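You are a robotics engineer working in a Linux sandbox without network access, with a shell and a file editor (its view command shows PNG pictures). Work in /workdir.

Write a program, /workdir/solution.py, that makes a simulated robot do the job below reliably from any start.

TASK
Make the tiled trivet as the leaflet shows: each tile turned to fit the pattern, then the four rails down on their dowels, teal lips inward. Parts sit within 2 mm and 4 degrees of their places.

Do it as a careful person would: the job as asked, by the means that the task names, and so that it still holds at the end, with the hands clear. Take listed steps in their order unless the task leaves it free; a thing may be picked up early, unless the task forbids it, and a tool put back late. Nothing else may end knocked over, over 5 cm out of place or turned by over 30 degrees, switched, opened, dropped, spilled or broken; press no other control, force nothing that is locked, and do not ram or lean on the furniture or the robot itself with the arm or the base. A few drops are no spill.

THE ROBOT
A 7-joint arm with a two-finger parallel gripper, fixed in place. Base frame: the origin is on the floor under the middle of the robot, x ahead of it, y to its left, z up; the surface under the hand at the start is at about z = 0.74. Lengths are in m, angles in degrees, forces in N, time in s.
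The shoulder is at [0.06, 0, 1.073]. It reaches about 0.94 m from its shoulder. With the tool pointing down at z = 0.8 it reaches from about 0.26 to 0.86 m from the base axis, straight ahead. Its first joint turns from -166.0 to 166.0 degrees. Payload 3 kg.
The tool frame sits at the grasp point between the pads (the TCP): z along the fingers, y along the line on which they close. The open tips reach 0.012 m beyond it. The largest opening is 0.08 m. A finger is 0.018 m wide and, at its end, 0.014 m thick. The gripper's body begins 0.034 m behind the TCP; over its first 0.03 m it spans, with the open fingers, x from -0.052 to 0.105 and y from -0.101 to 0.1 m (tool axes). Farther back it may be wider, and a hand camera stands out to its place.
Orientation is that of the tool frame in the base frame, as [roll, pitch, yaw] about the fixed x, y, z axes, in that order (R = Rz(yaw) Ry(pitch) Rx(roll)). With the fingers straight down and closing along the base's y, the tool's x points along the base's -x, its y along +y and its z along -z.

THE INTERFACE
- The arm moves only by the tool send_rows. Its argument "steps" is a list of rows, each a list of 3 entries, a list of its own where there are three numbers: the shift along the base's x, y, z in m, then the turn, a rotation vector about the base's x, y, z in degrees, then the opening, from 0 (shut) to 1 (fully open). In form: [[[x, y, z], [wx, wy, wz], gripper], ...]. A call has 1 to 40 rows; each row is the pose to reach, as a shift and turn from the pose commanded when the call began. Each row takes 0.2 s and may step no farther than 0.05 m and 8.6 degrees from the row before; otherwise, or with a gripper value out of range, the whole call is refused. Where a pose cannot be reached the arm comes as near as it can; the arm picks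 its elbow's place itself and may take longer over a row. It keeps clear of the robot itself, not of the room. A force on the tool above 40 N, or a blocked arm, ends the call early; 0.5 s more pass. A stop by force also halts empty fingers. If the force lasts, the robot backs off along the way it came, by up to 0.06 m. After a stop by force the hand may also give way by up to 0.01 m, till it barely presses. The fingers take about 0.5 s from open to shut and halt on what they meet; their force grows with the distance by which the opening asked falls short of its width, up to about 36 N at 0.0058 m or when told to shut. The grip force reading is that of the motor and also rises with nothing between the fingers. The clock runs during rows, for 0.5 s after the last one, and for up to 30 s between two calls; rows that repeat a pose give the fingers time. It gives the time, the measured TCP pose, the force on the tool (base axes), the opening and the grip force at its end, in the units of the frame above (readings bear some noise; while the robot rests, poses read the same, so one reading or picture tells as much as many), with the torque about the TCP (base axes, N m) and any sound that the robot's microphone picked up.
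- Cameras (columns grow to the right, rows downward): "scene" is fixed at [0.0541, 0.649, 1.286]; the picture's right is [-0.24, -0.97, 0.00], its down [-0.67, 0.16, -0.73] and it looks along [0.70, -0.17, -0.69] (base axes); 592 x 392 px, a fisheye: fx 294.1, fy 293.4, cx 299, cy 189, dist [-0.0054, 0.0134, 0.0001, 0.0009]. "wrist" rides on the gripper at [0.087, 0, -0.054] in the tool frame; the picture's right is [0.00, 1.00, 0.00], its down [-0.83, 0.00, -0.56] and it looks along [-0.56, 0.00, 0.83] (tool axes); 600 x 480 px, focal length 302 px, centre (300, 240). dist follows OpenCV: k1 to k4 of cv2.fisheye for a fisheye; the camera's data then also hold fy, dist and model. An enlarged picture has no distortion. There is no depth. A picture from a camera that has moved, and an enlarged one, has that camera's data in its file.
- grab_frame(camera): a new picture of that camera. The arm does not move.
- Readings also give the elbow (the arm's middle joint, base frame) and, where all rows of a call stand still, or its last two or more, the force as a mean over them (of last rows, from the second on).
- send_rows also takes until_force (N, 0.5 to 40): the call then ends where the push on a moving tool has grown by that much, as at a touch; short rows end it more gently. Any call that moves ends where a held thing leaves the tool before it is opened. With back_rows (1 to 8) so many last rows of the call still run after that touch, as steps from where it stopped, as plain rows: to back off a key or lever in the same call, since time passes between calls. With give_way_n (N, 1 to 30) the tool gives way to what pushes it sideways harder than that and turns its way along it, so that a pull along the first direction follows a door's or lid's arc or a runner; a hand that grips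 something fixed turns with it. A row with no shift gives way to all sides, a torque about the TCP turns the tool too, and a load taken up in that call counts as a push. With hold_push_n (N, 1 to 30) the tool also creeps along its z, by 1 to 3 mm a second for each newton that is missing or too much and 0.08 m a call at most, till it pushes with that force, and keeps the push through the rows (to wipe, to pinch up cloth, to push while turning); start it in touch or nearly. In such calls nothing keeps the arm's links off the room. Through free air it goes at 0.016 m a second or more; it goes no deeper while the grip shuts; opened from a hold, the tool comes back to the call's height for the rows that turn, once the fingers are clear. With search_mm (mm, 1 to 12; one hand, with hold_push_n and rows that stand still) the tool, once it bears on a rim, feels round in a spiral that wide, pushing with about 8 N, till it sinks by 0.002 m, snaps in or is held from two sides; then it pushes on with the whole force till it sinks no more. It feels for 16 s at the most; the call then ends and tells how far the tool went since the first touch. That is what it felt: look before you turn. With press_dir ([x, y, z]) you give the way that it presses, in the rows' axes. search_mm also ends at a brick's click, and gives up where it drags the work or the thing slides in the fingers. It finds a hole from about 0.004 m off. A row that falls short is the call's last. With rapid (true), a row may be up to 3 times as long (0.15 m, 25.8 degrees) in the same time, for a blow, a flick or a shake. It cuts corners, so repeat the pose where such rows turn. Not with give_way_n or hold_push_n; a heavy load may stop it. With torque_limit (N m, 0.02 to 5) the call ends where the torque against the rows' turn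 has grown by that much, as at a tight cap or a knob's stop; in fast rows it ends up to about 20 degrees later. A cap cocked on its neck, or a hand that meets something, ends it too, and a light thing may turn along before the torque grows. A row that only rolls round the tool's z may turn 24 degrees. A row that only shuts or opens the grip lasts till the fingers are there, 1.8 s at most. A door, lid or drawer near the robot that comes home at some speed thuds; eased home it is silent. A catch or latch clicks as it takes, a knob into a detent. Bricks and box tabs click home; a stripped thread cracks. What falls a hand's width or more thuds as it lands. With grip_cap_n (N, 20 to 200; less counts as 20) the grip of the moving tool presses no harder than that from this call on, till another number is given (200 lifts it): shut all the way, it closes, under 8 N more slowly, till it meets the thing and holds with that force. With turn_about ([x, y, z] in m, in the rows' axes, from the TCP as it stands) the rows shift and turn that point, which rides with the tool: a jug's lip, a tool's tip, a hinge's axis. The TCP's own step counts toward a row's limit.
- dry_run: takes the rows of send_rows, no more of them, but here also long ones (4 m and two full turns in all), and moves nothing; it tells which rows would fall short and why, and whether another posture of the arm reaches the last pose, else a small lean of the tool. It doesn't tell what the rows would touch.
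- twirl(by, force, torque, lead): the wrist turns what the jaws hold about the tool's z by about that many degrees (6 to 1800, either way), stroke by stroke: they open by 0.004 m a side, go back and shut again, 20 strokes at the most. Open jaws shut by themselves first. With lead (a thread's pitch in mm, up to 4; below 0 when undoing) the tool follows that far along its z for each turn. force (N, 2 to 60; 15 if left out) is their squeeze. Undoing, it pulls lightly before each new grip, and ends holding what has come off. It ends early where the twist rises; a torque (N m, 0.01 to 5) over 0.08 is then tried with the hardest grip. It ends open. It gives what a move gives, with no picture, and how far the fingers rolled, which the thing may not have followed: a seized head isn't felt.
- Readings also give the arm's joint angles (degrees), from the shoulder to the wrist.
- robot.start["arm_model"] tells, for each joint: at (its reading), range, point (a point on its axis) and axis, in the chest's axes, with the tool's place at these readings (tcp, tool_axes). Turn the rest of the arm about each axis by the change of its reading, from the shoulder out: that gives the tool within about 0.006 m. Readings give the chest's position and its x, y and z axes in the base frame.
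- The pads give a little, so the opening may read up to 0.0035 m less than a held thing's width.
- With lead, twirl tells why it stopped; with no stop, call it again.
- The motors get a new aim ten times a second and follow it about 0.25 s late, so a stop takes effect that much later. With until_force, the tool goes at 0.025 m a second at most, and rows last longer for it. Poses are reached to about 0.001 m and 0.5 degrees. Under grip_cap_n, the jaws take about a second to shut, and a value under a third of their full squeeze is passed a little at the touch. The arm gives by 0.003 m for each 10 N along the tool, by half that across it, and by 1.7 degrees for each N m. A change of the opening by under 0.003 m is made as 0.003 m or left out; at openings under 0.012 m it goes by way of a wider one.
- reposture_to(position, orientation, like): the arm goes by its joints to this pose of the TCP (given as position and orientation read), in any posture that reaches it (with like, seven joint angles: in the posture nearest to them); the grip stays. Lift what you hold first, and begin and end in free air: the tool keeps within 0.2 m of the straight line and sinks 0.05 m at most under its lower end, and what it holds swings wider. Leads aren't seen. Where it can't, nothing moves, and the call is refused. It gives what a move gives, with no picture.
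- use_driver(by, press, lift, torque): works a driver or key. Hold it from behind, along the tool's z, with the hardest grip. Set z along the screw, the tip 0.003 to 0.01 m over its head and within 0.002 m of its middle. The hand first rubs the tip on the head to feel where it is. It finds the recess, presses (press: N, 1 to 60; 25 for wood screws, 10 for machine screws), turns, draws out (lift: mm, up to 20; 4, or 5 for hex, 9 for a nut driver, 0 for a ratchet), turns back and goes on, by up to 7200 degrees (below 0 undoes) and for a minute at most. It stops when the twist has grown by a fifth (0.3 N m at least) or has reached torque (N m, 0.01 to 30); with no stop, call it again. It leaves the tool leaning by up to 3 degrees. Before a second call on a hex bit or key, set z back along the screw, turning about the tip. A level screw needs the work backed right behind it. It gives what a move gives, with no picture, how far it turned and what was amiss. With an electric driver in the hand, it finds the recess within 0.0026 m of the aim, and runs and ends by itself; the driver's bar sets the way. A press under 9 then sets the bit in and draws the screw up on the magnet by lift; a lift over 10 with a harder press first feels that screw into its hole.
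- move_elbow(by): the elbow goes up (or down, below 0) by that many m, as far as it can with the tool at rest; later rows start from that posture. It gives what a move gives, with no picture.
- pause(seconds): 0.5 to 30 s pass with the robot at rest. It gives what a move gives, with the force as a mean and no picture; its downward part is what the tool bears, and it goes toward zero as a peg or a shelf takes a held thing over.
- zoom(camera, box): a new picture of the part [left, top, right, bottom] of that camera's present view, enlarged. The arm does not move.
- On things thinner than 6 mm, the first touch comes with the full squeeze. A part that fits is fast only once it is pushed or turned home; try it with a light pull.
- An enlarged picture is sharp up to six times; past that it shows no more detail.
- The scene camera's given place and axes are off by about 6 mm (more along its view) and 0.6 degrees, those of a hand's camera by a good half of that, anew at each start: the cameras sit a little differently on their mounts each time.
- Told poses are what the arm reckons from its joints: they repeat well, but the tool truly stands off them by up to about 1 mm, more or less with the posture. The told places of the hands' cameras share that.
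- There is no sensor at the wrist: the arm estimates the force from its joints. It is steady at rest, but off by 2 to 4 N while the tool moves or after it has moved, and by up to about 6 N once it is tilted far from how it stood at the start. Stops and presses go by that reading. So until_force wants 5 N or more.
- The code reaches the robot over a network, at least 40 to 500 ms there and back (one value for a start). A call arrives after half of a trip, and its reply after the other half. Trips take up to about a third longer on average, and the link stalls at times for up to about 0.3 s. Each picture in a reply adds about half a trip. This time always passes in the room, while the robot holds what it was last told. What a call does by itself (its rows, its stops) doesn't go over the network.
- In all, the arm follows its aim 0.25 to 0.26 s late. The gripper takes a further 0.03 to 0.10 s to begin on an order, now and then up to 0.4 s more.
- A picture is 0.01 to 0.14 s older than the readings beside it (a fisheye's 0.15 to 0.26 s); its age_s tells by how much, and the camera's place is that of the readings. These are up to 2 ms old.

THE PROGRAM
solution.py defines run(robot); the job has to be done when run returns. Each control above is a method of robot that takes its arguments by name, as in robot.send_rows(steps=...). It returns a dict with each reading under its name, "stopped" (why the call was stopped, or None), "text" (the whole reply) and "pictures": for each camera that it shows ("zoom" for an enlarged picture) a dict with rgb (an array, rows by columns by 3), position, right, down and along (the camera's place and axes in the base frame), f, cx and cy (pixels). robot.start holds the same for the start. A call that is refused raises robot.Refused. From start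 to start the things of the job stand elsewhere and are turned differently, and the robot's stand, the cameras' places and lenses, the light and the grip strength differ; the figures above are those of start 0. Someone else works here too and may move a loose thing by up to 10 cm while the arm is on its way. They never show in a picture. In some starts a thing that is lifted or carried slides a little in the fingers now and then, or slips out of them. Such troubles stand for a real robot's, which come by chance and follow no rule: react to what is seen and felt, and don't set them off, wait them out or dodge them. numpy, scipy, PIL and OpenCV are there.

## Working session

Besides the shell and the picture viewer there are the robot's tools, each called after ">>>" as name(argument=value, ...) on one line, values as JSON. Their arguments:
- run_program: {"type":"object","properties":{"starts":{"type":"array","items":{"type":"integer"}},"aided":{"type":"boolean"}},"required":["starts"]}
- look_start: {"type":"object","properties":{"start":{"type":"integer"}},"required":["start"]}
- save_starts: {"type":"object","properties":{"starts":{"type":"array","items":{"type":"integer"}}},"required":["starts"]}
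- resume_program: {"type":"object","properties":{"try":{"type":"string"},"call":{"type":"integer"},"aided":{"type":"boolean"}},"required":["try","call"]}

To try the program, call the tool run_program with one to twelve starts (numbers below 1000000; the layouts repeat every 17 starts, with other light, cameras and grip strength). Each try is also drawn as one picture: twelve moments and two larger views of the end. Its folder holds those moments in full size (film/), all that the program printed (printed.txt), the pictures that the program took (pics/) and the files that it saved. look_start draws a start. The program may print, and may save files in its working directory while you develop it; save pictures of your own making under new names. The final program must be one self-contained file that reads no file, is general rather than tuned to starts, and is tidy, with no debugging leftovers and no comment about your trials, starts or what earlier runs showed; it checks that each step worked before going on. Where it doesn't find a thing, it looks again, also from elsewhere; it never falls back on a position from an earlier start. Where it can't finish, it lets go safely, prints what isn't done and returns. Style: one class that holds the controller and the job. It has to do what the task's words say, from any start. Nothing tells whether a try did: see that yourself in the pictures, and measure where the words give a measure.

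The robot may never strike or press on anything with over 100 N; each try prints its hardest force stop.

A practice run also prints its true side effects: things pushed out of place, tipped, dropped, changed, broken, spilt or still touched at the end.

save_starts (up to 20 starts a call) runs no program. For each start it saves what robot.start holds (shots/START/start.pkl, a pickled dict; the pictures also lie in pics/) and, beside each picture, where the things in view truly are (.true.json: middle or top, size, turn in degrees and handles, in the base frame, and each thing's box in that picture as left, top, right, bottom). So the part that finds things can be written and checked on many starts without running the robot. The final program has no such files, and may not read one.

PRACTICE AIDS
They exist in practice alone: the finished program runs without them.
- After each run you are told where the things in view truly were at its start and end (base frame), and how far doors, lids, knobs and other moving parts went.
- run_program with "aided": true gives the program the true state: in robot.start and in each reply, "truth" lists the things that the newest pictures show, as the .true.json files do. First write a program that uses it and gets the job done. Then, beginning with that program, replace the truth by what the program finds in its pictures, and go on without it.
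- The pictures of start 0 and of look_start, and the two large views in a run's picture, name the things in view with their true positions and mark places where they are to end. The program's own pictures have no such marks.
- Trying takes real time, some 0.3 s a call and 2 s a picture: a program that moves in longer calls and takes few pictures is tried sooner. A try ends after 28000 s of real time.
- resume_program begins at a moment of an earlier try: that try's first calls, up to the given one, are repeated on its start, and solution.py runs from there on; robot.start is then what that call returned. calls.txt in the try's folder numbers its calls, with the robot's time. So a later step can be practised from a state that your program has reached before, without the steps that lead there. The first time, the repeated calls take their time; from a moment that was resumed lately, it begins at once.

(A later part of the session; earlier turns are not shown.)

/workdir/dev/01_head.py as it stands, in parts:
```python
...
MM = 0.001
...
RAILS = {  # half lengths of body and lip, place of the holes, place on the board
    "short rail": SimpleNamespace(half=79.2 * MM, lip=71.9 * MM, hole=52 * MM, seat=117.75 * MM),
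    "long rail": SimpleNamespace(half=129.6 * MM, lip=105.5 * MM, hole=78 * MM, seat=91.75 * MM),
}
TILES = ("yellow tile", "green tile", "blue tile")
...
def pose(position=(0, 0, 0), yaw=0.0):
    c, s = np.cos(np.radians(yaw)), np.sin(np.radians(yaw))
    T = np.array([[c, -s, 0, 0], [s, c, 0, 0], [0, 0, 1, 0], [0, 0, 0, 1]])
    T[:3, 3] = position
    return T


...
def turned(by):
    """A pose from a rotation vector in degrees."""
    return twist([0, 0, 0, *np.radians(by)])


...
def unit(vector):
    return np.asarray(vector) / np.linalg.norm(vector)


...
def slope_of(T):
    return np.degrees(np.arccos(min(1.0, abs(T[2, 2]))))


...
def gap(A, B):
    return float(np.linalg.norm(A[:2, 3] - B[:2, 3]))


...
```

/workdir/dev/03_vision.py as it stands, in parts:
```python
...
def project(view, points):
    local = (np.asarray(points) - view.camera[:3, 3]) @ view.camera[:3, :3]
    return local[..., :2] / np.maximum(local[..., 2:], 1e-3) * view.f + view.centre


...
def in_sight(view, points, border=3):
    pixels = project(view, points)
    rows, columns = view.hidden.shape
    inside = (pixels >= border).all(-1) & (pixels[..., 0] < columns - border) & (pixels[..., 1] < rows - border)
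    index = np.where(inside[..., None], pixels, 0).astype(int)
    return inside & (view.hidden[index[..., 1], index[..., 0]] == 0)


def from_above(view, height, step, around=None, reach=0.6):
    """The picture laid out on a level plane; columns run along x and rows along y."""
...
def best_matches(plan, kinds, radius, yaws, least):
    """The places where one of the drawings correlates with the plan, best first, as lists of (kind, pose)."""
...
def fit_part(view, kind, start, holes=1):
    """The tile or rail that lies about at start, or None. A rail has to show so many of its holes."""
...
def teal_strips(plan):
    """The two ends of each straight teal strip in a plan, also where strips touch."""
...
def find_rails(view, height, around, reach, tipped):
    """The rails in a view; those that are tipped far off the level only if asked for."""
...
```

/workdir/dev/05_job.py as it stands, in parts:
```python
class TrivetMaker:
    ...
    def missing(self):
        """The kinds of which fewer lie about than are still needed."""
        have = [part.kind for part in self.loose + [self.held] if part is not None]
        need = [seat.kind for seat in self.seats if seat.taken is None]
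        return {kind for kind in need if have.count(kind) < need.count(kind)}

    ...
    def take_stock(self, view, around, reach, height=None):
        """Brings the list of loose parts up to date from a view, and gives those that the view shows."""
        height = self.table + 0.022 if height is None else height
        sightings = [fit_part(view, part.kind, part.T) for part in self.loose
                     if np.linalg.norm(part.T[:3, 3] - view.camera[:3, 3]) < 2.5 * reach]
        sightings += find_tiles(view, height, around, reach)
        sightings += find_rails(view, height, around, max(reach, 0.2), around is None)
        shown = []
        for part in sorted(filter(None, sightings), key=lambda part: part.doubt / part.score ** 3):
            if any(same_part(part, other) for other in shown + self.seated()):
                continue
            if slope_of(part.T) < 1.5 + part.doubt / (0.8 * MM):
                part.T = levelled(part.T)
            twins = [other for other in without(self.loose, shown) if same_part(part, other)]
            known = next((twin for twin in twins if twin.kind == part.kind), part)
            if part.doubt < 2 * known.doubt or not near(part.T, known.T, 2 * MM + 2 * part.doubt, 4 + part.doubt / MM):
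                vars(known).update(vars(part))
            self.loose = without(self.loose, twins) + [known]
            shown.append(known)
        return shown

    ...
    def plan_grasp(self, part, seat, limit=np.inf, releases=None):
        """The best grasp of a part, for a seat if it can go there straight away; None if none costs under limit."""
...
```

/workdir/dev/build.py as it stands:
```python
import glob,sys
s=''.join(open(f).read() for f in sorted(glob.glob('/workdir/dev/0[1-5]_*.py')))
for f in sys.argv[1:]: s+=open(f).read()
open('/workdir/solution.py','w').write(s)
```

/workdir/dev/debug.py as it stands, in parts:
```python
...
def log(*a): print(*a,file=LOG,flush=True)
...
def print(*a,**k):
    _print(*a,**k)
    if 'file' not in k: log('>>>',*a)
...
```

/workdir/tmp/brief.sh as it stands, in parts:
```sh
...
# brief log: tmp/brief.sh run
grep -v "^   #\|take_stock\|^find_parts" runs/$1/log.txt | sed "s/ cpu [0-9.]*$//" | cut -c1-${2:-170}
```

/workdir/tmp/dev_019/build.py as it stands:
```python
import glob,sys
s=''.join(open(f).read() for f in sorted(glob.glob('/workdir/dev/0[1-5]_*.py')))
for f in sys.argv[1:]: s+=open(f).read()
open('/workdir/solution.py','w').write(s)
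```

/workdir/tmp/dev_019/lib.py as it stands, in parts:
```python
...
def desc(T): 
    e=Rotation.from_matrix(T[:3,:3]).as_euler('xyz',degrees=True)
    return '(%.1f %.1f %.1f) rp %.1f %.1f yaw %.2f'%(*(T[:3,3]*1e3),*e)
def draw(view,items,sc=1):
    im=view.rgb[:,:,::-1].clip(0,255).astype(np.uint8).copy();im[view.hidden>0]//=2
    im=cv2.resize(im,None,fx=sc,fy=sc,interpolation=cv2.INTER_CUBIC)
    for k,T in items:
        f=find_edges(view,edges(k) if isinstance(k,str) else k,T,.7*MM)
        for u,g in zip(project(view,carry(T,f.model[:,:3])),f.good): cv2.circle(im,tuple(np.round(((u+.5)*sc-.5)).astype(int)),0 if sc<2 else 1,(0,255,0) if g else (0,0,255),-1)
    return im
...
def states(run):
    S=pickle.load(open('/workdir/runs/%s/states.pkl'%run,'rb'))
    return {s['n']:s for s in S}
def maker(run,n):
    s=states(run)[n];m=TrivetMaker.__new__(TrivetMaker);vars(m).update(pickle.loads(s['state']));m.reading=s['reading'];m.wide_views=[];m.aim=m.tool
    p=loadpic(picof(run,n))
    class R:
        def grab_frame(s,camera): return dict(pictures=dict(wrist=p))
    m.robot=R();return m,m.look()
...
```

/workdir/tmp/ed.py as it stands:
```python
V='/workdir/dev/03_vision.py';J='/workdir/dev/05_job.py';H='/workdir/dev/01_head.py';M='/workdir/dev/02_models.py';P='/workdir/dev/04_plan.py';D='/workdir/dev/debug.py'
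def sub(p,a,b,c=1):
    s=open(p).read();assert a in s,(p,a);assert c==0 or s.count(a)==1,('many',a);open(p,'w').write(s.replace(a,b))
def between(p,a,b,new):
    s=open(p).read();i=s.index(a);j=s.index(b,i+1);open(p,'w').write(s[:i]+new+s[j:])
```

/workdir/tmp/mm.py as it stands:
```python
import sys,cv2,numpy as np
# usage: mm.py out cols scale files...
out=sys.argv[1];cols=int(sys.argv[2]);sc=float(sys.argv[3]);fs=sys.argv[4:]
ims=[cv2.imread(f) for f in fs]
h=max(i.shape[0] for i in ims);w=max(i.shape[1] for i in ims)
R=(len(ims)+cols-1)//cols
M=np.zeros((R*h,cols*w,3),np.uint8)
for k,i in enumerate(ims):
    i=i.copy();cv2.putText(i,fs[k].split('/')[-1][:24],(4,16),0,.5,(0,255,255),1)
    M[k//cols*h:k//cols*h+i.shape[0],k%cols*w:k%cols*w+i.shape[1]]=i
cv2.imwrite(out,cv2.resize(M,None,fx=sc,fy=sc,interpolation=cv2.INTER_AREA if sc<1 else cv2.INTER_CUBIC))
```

```bash
cd /workdir && cat > tmp/e1.py <<'EOF'
exec(open('/workdir/tmp/ed.py').read())
between(V,'def find_tiles(view, height, around, reach):','def teal_strips(plan):','''def tile_matches(view, height, around, reach, least):
    plan = from_above(view, height, 2.5 * MM, around, reach)
    return best_matches(plan, TILES, 22 * MM, range(0, 360, 10), least) if plan else []


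def leaning_tile(view, point):
    """The tile that leans steeply near a point, or None."""
    fits = []
    for slope, side in product((25, 48), range(0, 360, 45)):
        plane = pose(point, side) @ turned((slope, 0, 0))
        aslant = SimpleNamespace(**{**vars(view), "camera": np.linalg.inv(plane) @ view.camera})
        if unit(aslant.camera[:3, 3])[2] > 0.3:
            for (kind, T), *_ in tile_matches(aslant, 0.0, (0, 0), 0.045, 0.6)[:1]:
                fits += filter(None, [fit_part(view, kind, plane @ T)])
    return max(fits, key=lambda part: part.score, default=None)


def find_tiles(view, height, around, reach, tipped=False):
    """The tiles in a view; those that are tipped far off the level only if asked for."""
    tiles, unexplained = [], []
    for guesses in tile_matches(view, height, around, reach, 0.35 if tipped else 0.5)[:20]:
        tile = next(filter(None, (fit_part(view, *guess) for guess in guesses[:2])), None)
        tiles.append(tile)
        if tipped and (tile is None or slope_of(tile.T) > 12):
            unexplained.append(guesses[0][1][:3, 3])
    return list(filter(None, tiles + [leaning_tile(view, point) for point in unexplained[:6]]))


''')
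EOF
python tmp/e1.py; cat > tmp/f1.py <<'EOF'
exec(open('/workdir/dev/lib.py').read())
run='026_start77';S=states(run)
P=np.array([.6548,.3453,.7621]);ims=[]
first=[n for n in S if 95<n<210]
for n in first:
    m,v=maker(run,n)
    if m.held is not None or not in_sight(v,P[None],20)[0] or m.tool[2,3]<.9: continue
    t=time.time();a=find_tiles(v,m.table+.022,None,.3);t1=time.time();b=find_tiles(v,m.table+.022,None,.3,True);t2=time.time()
    f=lambda L:['%s %.2f'%(desc(p.T),p.score) for p in L if np.linalg.norm(p.T[:3,3]-P)<.03]
    print(n,len(a),len(b),f(a),f(b),'%.1f %.1f'%(t1-t,t2-t1))
    u=project(v,P).astype(int);im=cv2.copyMakeBorder(draw(v,[]),50,50,50,50,0)[u[1]:u[1]+100,u[0]:u[0]+100];ims.append(cv2.resize(im,None,fx=2,fy=2))
ims+=[ims[0]*0]*(-len(ims)%6)
cv2.imwrite('/workdir/tmp/o.png',np.vstack([np.hstack(ims[i:i+6]) for i in range(0,len(ims),6)]))
EOF
python tmp/f1.py
```

```text
118 9 15 [] [] 1.6 10.6
120 8 12 [] ['(647.8 344.9 766.3) rp -8.7 -39.2 yaw 162.76 1.00'] 1.7 11.4
122 4 6 [] ['(647.9 344.8 767.1) rp -8.5 -39.5 yaw 162.85 1.00'] 1.5 8.2
124 5 8 [] ['(648.6 345.2 766.8) rp -8.4 -39.4 yaw 162.69 1.00'] 1.5 10.3
127 7 12 [] [] 1.5 12.6
129 7 10 [] [] 1.4 12.5
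143 3 5 [] [] 1.5 10.4
145 7 11 [] [] 1.4 10.0
147 8 13 [] [] 1.3 10.6
149 6 8 [] ['(648.1 345.1 766.5) rp -8.3 -39.5 yaw 162.50 1.00'] 1.4 10.8
151 6 11 [] [] 1.5 12.3
153 7 10 [] [] 1.4 11.4
204 9 13 [] ['(654.9 345.8 761.9) rp -1.4 -29.2 yaw 138.03 1.00'] 1.4 10.0
206 7 9 ['(654.9 345.2 762.2) rp -1.3 -29.0 yaw 138.11 1.00'] ['(654.9 345.2 762.2) rp -1.3 -29.0 yaw 138.11 1.00', '(654.9 345.3 762.4) rp -1.4 -29.1 yaw 138.13 1.00'] 1.6 10.6
```

View /workdir/tmp/o.png

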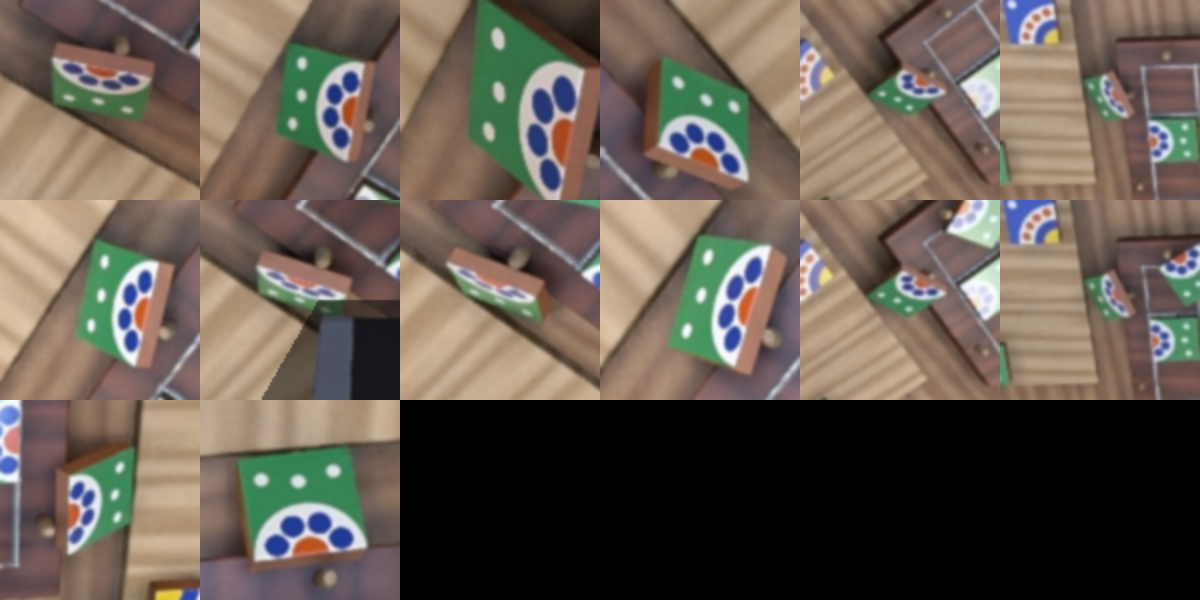

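```bash
cd /workdir && cat > tmp/e1.py <<'EOF'
exec(open('/workdir/tmp/ed.py').read())
between(V,'    tiles, unexplained = [], []\n','def teal_strips(plan):','''    matches = tile_matches(view, height, around, reach, 0.35 if tipped else 0.5)[:20]
    fits = (next(filter(None, (fit_part(view, *guess) for guess in guesses[:2])), None) for guesses in matches)
    tiles = list(filter(None, fits))
    if tipped:
        level = [tile for tile in tiles if slope_of(tile.T) < 12]
        rest = [T for (_, T), *_ in matches if all(gap(T, tile.T) > 0.035 for tile in level)]
        tiles += filter(None, (leaning_tile(view, T[:3, 3]) for T in rest[:6]))
    return tiles


''')
sub(J,'''        sightings += find_tiles(view, height, around, reach)
        sightings += find_rails(view, height, around, max(reach, 0.2), around is None)
''','''        astray = self.missing() if around is None else set()
        sightings += find_tiles(view, height, around, reach, not astray.isdisjoint(TILES))
        sightings += find_rails(view, height, around, max(reach, 0.2), not astray.isdisjoint(RAILS))
''')
sub(J,'''        """Brings the list of loose parts up to date from a view, and gives those that the view shows."""
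''','''        """Brings the list of loose parts up to date from a view, and gives those that the view shows.

        With no place to look around, the whole view is searched, for tipped parts too.
        """
''')
EOF
python tmp/e1.py; cat > tmp/f1.py <<'EOF'
exec(open('/workdir/dev/lib.py').read())
run='026_start77';S=states(run)
P=np.array([.6548,.3453,.7621])
for n in (118,120,122,124,127,143,149,151,204):
    m,v=maker(run,n);t=time.time();k=len(m.loose);m.take_stock(v,None,.3);t=time.time()-t
    L=[p for p in m.loose if np.linalg.norm(p.T[:3,3]-P)<.03];seat=next(s for s in m.seats if s.taken is None)
    pl=L and m.plan_grasp(L[0],seat)
    print(n,k,len(m.loose),'%.1fs'%t,[desc(p.T) for p in L],pl and (round(pl.cost,1),desc(pl.grip),round(slope_of(pl.T))))
EOF
python tmp/f1.py
```

```text
118 11 12 11.1s ['(648.3 344.9 764.8) rp -7.9 -39.7 yaw 162.15'] (np.float64(2.9), '(12.0 -0.0 7.7) rp 180.0 10.0 yaw -0.00', 31)
120 11 12 9.1s ['(647.8 344.9 766.3) rp -8.7 -39.2 yaw 162.76'] (np.float64(3.3), '(7.0 -0.0 7.7) rp 180.0 10.0 yaw -0.00', 30)
122 11 12 8.8s ['(647.9 344.8 767.1) rp -8.5 -39.5 yaw 162.85'] (np.float64(3.2), '(7.0 -0.0 7.7) rp 180.0 10.0 yaw -0.00', 30)
124 11 12 9.8s ['(648.6 345.2 766.8) rp -8.4 -39.4 yaw 162.69'] (np.float64(3.0), '(12.0 0.0 7.7) rp 180.0 -10.0 yaw 180.00', 30)
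127 11 11 10.6s [] []
143 10 12 11.3s ['(647.8 344.9 766.8) rp -8.1 -39.5 yaw 162.32'] (np.float64(8.3), '(-7.0 0.0 7.3) rp 180.0 0.0 yaw -0.00', 40)
149 11 12 11.3s ['(648.1 345.1 766.5) rp -8.3 -39.5 yaw 162.50'] (np.float64(9.4), '(-7.0 0.0 7.3) rp 180.0 0.0 yaw -0.00', 40)
151 11 11 11.7s [] []
204 8 9 12.9s ['(654.9 345.8 761.9) rp -1.4 -29.2 yaw 138.03'] (np.float64(3.1), '(7.0 0.0 7.3) rp 180.0 0.0 yaw 180.00', 29)
```

```bash
cd /workdir && cat > tmp/nodrag.py <<'EOF'

DRAGSEATS=()
EOF
python dev/build.py dev/debug.py tmp/nodrag.py dev/inject2.py
```

```text
(no output)
```

>>> run_program(starts=[74,78,79])

```text
start 74: the program ran to its end; ended at 1153 s after 503 calls; force stops 0; side effects: none; picture: runs/027_start74/film.png
truly, at the start (base frame, m): blue tile middle [0.493, -0.383, 0.754], turned 2.0 degrees; green tile middle [0.649, -0.305, 0.754], turned 0.0 degrees; green tile middle [0.649, -0.227, 0.754], turned 177.0 degrees; blue tile middle [0.576, -0.201, 0.754], turned -20.0 degrees; green tile middle [0.742, -0.405, 0.754], turned -117.0 degrees; yellow tile middle [0.571, -0.383, 0.754], turned -2.0 degrees; yellow tile middle [0.649, -0.383, 0.754], turned 88.0 degrees; green tile middle [0.727, -0.305, 0.754], turned -2.0 degrees; blue tile middle [0.571, -0.305, 0.754], turned 93.0 degrees; green tile middle [0.497, -0.24, 0.754], turned 80.0 degrees; green tile middle [0.759, -0.238, 0.754], turned -79.0 degrees; blue tile middle [0.493, -0.305, 0.754], turned -178.0 degrees; long rail middle [0.659, 0.197, 0.756], turned -166.0 degrees; long rail middle [0.63, 0.314, 0.756], turned -166.0 degrees; short rail middle [0.645, 0.255, 0.756], turned -166.0 degrees; short rail middle [0.616, 0.372, 0.756],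 turned -166.0 degrees
truly, at the end (base frame, m): blue tile middle [0.752, 0.058, 0.765], turned -180.0 degrees; green tile middle [0.7, 0.058, 0.765], turned 180.0 degrees; green tile middle [0.752, -0.046, 0.765], turned 90.0 degrees; blue tile middle [0.648, 0.057, 0.765], turned -90.0 degrees; green tile middle [0.648, 0.006, 0.765], turned -90.0 degrees; yellow tile middle [0.7, 0.006, 0.765], turned 180.0 degrees; yellow tile middle [0.7, -0.046, 0.765], turned 0.0 degrees; green tile middle [0.7, -0.098, 0.765], turned 0.0 degrees; blue tile middle [0.648, -0.098, 0.765], turned 0.0 degrees; green tile middle [0.752, 0.006, 0.765], turned 90.0 degrees; green tile middle [0.648, -0.046, 0.765], turned -91.0 degrees; blue tile middle [0.752, -0.098, 0.765], turned 90.0 degrees; long rail middle [0.612, -0.02, 0.767], turned -90.0 degrees; long rail middle [0.789, -0.02, 0.767], turned 90.0 degrees; short rail middle [0.7, 0.094, 0.767], turned -180.0 degrees; short rail middle [0.7, -0.135, 0.767], turned 0.0 degrees
yellow tile: the yellow tile slipped out of the fingers
yellow tile: in place
yellow tile: the yellow tile slipped out of the fingers
yellow tile: in place
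green tile: the green tile slipped out of the fingers
green tile: in place
green tile: the green tile slipped out of the fingers
green tile: in place
green tile: the green tile slipped out of the fingers
green tile: in place
green tile: the green tile slipped out of the fingers
green tile: in place
green tile: the green tile slipped out of the fingers
green tile: in place
green tile: the green tile slipped out of the fingers
green tile: in place
blue tile: the blue tile slipped out of the fingers
blue tile: in place
blue tile: the blue tile slipped out of the fingers
blue tile: in place
blue tile: the blue tile slipped out of the fingers
blue tile: in place
blue tile: the blue tile slipped out of the fingers
blue tile: in place
short rail: the short rail slipped out of the fingers
short rail: the short rail slipped out of the fingers
short rail: in place
short rail: the short rail slipped out of the fingers
short rail: the short rail slipped out of the fingers
short rail: in place
long rail: the long rail slipped out of the fingers
long rail: the long rail slipped out of the fingers
long rail: in place
long rail: the long rail slipped out of the fingers
long rail: the long rail slipped out of the fingers
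long rail: in place
The trivet is made.

start 78: the program ran to its end; ended at 2272 s after 756 calls; force stops 0; side effects: none; picture: runs/027_start78/film.png
truly, at the start (base frame, m): blue tile middle [0.627, 0.143, 0.754], turned 47.0 degrees; green tile middle [0.683, 0.308, 0.754], turned 45.0 degrees; green tile middle [0.628, 0.364, 0.754], turned -138.0 degrees; blue tile middle [0.572, 0.309, 0.754], turned -136.0 degrees; green tile middle [0.833, 0.271, 0.751], turned -25.0 degrees; yellow tile middle [0.682, 0.198, 0.754], turned 43.0 degrees; yellow tile middle [0.738, 0.253, 0.754], turned 132.0 degrees; green tile middle [0.738, 0.363, 0.754], turned 42.0 degrees; blue tile middle [0.627, 0.253, 0.754], turned 137.0 degrees; green tile middle [0.517, 0.254, 0.754], turned 133.0 degrees; green tile middle [0.666, 0.418, 0.754], turned 145.0 degrees; blue tile middle [0.572, 0.198, 0.754], turned -133.0 degrees; long rail middle [0.369, 0.703, 0.756], turned 66.0 degrees; long rail middle [0.241, 0.737, 0.756], turned -122.0 degrees; short rail middle [0.292, 0.705, 0.756], turned -122.0 degrees; tiled trivet leaflet middle [0.509, 0.05, 0.873], turned 135.0 degrees
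truly, at the end (base frame, m): blue tile middle [0.491, 0.643, 0.765], turned -135.0 degrees; green tile middle [0.454, 0.606, 0.765], turned -135.0 degrees; green tile middle [0.564, 0.496, 0.765], turned 46.0 degrees; blue tile middle [0.527, 0.459, 0.765], turned 44.0 degrees; green tile middle [0.528, 0.607, 0.765], turned 136.0 degrees; yellow tile middle [0.491, 0.57, 0.765], turned -135.0 degrees; yellow tile middle [0.528, 0.533, 0.765], turned 45.0 degrees; green tile middle [0.49, 0.496, 0.765], turned -45.0 degrees; blue tile middle [0.417, 0.57, 0.765], turned -45.0 degrees; green tile middle [0.564, 0.57, 0.765], turned 135.0 degrees; green tile middle [0.454, 0.533, 0.765], turned -45.0 degrees; blue tile middle [0.601, 0.534, 0.765], turned 135.0 degrees; long rail middle [0.411, 0.453, 0.755], turned -45.0 degrees; long rail middle [0.447, 0.489, 0.767], turned -45.0 degrees; short rail middle [0.428, 0.633, 0.767], turned -135.0 degrees; short rail middle [0.59, 0.471, 0.767], turned 45.0 degrees
yellow tile: the yellow tile slipped out of the fingers
yellow tile: in place
yellow tile: in place
green tile: the green tile slipped out of the fingers
green tile: in place
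green tile: the green tile slipped out of the fingers
green tile: in place
green tile: the green tile slipped out of the fingers
green tile: in place
green tile: the green tile slipped out of the fingers
green tile: in place
green tile: in place
green tile: the green tile slipped out of the fingers
green tile: a green tile is no longer where it was
green tile: in place
blue tile: the blue tile slipped out of the fingers
blue tile: in place
blue tile: the blue tile slipped out of the fingers
blue tile: in place
blue tile: the blue tile slipped out of the fingers
blue tile: in place
blue tile: the blue tile slipped out of the fingers
blue tile: in place
short rail: the short rail slipped out of the fingers
short rail: the short rail slipped out of the fingers
short rail: in place
short rail: the short rail slipped out of the fingers
short rail: the short rail slipped out of the fingers
short rail: in place
long rail: the long rail slipped out of the fingers
long rail: the long rail slipped out of the fingers
long rail: in place
long rail: none is to be seen
long rail: none is to be seen
long rail: none is to be seen
long rail: none is to be seen
long rail: none is to be seen
long rail: none is to be seen
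long rail: none is to be seen
long rail: none is to be seen
long rail: none is to be seen
long rail: none is to be seen
long rail: none is to be seen
long rail: none is to be seen
long rail: none is to be seen
long rail: none is to be seen
long rail: none is to be seen
Stopped: a long rail could not be put in its place. Not in place: long rail

start 79: the program ran to its end; ended at 1258 s after 360 calls; force stops 7, the hardest at 40 N; side effects: none; picture: runs/027_start79/film.png
truly, at the start (base frame, m): blue tile middle [0.493, -0.383, 0.754], turned 2.0 degrees; green tile middle [0.649, -0.305, 0.754], turned 0.0 degrees; green tile middle [0.649, -0.227, 0.754], turned 177.0 degrees; blue tile middle [0.571, -0.227, 0.754], turned 179.0 degrees; yellow tile middle [0.571, -0.383, 0.754], turned -2.0 degrees; blue tile middle [0.571, -0.305, 0.754], turned 93.0 degrees; green tile middle [0.493, -0.184, 0.752], turned 12.0 degrees; green tile middle [0.745, -0.212, 0.754], turned 123.0 degrees; blue tile middle [0.493, -0.258, 0.754], turned -101.0 degrees; long rail middle [0.657, 0.178, 0.756], turned -175.0 degrees; long rail middle [0.646, 0.297, 0.756], turned -175.0 degrees; short rail middle [0.652, 0.237, 0.756], turned -175.0 degrees; short rail middle [0.6, 0.371, 0.756], turned 25.0 degrees; rail board middle [0.649, 0.269, 0.744], turned 95.0 degrees; pink t-shirt middle [0.365, 0.375, 0.773], its own corners (two of the hem, then the upper outer ends) [[0.457, 0.398, 0.746], [0.371, 0.417, 0.742], [0.286, 0.447, 0.742], [0.403, 0.282, 0.741]], the middle of its top edge [0.275, 0.341, 0.755], 22% lying open; trivet base middle [0.7, -0.02, 0.756], turned 90.0 degrees
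truly, at the end (base frame, m): blue tile middle [0.493, -0.383, 0.754], turned 2.0 degrees; green tile middle [0.7, 0.058, 0.765], turned 180.0 degrees; green tile middle [0.7, -0.099, 0.765], turned 0.0 degrees; blue tile middle [0.571, -0.227, 0.754], turned 179.0 degrees; green tile middle [0.719, -0.201, 0.754], turned 91.0 degrees; yellow tile middle [0.7, 0.006, 0.765], turned 180.0 degrees; yellow tile middle [0.7, -0.047, 0.765], turned 0.0 degrees; green tile middle [0.648, -0.046, 0.765], turned -90.0 degrees; blue tile middle [0.57, -0.305, 0.754], turned 93.0 degrees; green tile middle [0.752, -0.046, 0.765], turned 90.0 degrees; green tile middle [0.648, 0.006, 0.765], turned -90.0 degrees; blue tile middle [0.493, -0.258, 0.754], turned -101.0 degrees; long rail middle [0.657, 0.178, 0.756], turned -175.0 degrees; long rail middle [0.646, 0.297, 0.756], turned -175.0 degrees; short rail middle [0.652, 0.237, 0.756], turned -175.0 degrees; short rail middle [0.6, 0.371, 0.756], turned 25.0 degrees
yellow tile: the yellow tile slipped out of the fingers
yellow tile: in place
yellow tile: the yellow tile slipped out of the fingers
yellow tile: in place
green tile: the green tile slipped out of the fingers
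green tile: in place
green tile: the green tile slipped out of the fingers
green tile: in place
green tile: the green tile slipped out of the fingers
green tile: in place
green tile: the green tile slipped out of the fingers
green tile: in place
green tile: the green tile slipped out of the fingers
green tile: in place
green tile: the green tile slipped out of the fingers
green tile: none is to be seen
green tile: none is to be seen
green tile: none is to be seen
green tile: none is to be seen
green tile: the arm didn't get through (it fell short)
green tile: the arm didn't get through (stopped in row 5: the force on the tool passed its limit at 40 N (the readings are from after the stop); the commanded pose is now the measured one)
green tile: the arm didn't get through (stopped in row 6: the force on the tool passed its limit at 40 N (the readings are from after the stop); the commanded pose is now the measured one)
green tile: the arm didn't get through (it fell short)
green tile: the arm didn't get through (stopped in row 4: the force on the tool passed its limit at 40 N (the readings are from after the stop); the commanded pose is now the measured one)
green tile: the arm didn't get through (stopped in row 6: the force on the tool passed its limit at 40 N (the readings are from after the stop); the commanded pose is now the measured one)
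green tile: the arm didn't get through (stopped in row 4: the force on the tool passed its limit at 40 N (the readings are from after the stop); the commanded pose is now the measured one)
green tile: the arm didn't get through (stopped in row 6: the force on the tool passed its limit at 40 N (the readings are from after the stop); the commanded pose is now the measured one)
green tile: the arm didn't get through (it fell short)
green tile: the arm didn't get through (stopped in row 5: the force on the tool passed its limit at 40 N (the readings are from after the stop); the commanded pose is now the measured one)
Stopped: a green tile could not be put in its place. Not in place: green tile, blue tile, blue tile, blue tile, blue tile, short rail, short rail, long rail, long rail
```

```bash
cd /workdir; cat > tmp/f1.py <<'EOF'
exec(open('/workdir/dev/lib.py').read())
ims=[]
for run,P in (('027_start78',[.411,.453,.755]),('027_start79',[.719,-.201,.754])):
    S=states(run);P=np.array(P);k=0
    L=open('runs/%s/log.txt'%run).read().split('\n');i=next(i for i,l in enumerate(L) if 'none is to' in l);n0=int(next(l for l in L[i:] if l.startswith('   #')).split()[0][1:])
    for n in S:
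        if n<n0-16 or k>=3: continue
        m,v=maker(run,n)
        if in_sight(v,P[None],60)[0] and m.held is None and np.linalg.norm(v.camera[:3,3]-P)<.4:
            k+=1;print(run,n);ims.append(draw(v,[(p.kind,p.T) for p in m.loose]))
cv2.imwrite('/workdir/tmp/o.png',np.vstack([np.hstack(ims[:3]),np.hstack(ims[3:])]))
EOF
python tmp/f1.py; n=$(grep -n "none is to" runs/027_start79/log.txt | tail -1 | cut -d: -f1); sed -n "$((n)),$((n+70))p" runs/027_start79/log.txt | grep -v "boardfit\|measure_board\|grab_fr" | sed "s/ cpu [0-9.]*$//" | cut -c1-200 | head -40
```

```text
027_start78 542
027_start78 544
027_start78 546
027_start79 217
027_start79 219
027_start79 221
>>> green tile: none is to be seen
   #272 t1003 send_rows n9 d[ -21.8  -17.1 -280.2] w[-2.   2.1 -0.1] g0.00  -> [430.6 291.5 970.1] q[ 47   3  -9 129   0  64   0] F[0.6, 0.0, -0.3] w0.0000  
take_stock (8, 3)
   #274 t1020 send_rows n14 d[39.3 -4.5 -0.5] w[-0.1  0.1 90. ] g0.00  -> [470.  287.6 969.3] q[ 45   0  -6 135 -21  47 -75] F[0.2, 0.2, 0.6] w0.0000  
take_stock (8, 2)
   #276 t1038 send_rows n13 d[ 250.2 -327.9    1. ] w[-0.2  0.1  5. ] g0.00  -> [720.3 -41.3 969.9] q[  17   22  -21  109   -5   40 -131] F[-0.2, -0.7, 0.3] w0.0000  
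take_stock (8, 4)
   #278 t1054 send_rows n14 d[-39.2   2.    0.4] w[  0.2  -0.2 -89.8] g0.00  -> [681.7 -38.8 970.6] q[ 28  28 -34  98   5  68 -50] F[1.3, 0.8, 0.9] w0.0000  
take_stock (8, 3)
   #280 t1070 send_rows n13 d[-249.1 -295.3  279.5] w[ -0.1  -3.1 -85.3] g0.00  -> [ 431.7 -333.5 1250.1] q[ 15  -3 -55  92  -2 102   2] F[-2.3, -0.6, -0.3] w0.0000  
take_stock (9, 5)
   #282 t1088 send_rows n15 d[ 283.2  240.6 -390.2] w[  2.3   1.8 -10.9] g0.00  -> [715.4 -93.  859.9] q[ 17  47 -36  88  38  70  22] F[-0.9, -1.7, 0.9] w0.0000  
take_stock (9, 0)
   #284 t1093 send_rows n13 d[ 0.9  6.6 -0. ] w[ 0.   0.1 89.8] g0.00  -> [716.  -86.4 860.1] q[ 18  44 -28  89  10  62 -48] F[0.0, -0.7, -0.8] w0.0000  
take_stock (9, 0)
choose None
   #286 t1098 send_rows n6 d[ -3.8  -3.1 -90.7] w[  9.  -12.3  -0.1] g0.00  -> [713.9 -89.4 782.2] q[ 11  46 -21  99  24  39 -60] F[-8.1, 2.1, 25.1] w0.0000  
   #287 t1100 send_rows n4 d[ 0.   0.  42.1] w[0. 0. 0.] g0.00  -> [712.3 -89.7 811.2] q[ 12  42 -22 101  22  41 -59] F[-1.2, -1.7, 0.5] w0.0000  
   #288 t1101 reposture_to  -> [712.  -89.3 823.8] q[ -8  38   0 102   0  40 -45] F[0.0, -0.4, -0.9] w0.0000  
   #289 t1103 send_rows n4 d[  0.4  -0.  -54.6] w[ 0.1 -0.1 -0.2] g0.00  -> [713.2 -89.5 782.3] q[ -8  43   0 100   0  37 -45] F[-11.1, 1.3, 26.2] w0.0000  
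>>> green tile: the arm didn't get through (it fell short)
   #290 t1104 send_rows n2 d[ 0.   0.  11.9] w[0. 0. 0.] g0.00  -> [713.  -89.4 782.4] q[ -8  43   0 100   0  36 -44] F[0.5, -1.3, 3.7] w0.0000  
   #291 t1107 send_rows n5 d[ 3.3  3.  77.5] w[-9.  12.1  0.4] g0.00  -> [715.5 -86.2 858.6] q[ -1  40  -5  90  -8  62 -38] F[0.8, -0.2, 0.9] w0.0000  
take_stock (9, 0)
   #293 t1112 send_rows n14 d[-0.3 -7.1  1. ] w[ -0.3  -0.1 -90. ] g0.00  -> [716.  -93.6 860.3] q[  0  41 -12  89  20  63  31] F[-1.5, -1.3, 0.5] w0.0000  
take_stock (9, 0)
choose None
   #295 t1117 send_rows n5 d[ -3.4   4.3 -91.1] w[-11.7  -9.   -0.1] g0.00  -> [712.3 -89.4 782. ] q[  6  44 -14 100  17  38  34] F[-1.4, -1.2, 0.4] w0.0000 stopped in row 5: the force on the tool pas
>>> green tile: the arm didn't get through (stopped in row 5: the force on the tool passed its limit at 40 N (the readings are from after the stop); the commanded pose is now the measured one)
   #296 t1118 send_rows n2 d[ 0.   0.  12.3] w[0. 0. 0.] g0.00  -> [712.6 -90.  794.7] q[  6  43 -15 101  17  39  34] F[-0.5, -1.6, -1.0] w0.0000  
   #297 t1121 send_rows n4 d[ 2.9 -3.5 65.4] w[11.7  9.3 -0.1] g0.00  -> [715.4 -93.3 859.9] q[ -1  41 -12  89  20  64  32] F[-1.4, -2.0, 0.3] w0.0000  
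take_stock (9, 1)
   #299 t1126 send_rows n14 d[ 0.8  7.1 -0.2] w[ 0.3 -0.1 90. ] g0.00  -> [715.8 -85.9 859.6] q[ -2  40  -3  89  -9  62 -37] F[0.5, -0.5, -0.1] w0.0000  
take_stock (9, 0)
choose None
   #301 t1131 send_rows n6 d[ -3.5  -3.5 -90.6] w[  9.1 -12.1  -0.1] g0.00  -> [712.7 -90.  782.1] q[ -9  43   2 101  -2  36 -44] F[-0.8, -1.2, 0.4] w0.0000 stopped in row 6: the force on the tool pas
>>> green tile: the arm didn't get through (stopped in row 6: the force on the tool passed its limit at 40 N (the readings are from after the stop); the commanded pose is now the measured one)
   #302 t1132 send_rows n2 d[ 0.   0.  12.1] w[0. 0. 0.] g0.00  -> [712.7 -89.4 793.7] q[-10  42   2 101  -2  37 -44] F[-1.6, -1.4, 1.5] w0.0000  
   #303 t1135 send_rows n4 d[-42.6 -31.7  53. ] w[  8.9 -11.7  -0. ] g0.00  -> [ 670.2 -121.2  846.7] q[-26  29  14 118  12  24 -62] F[-2.8, -1.3, 0.4] w0.0000  
take_stock (9, 0)
```

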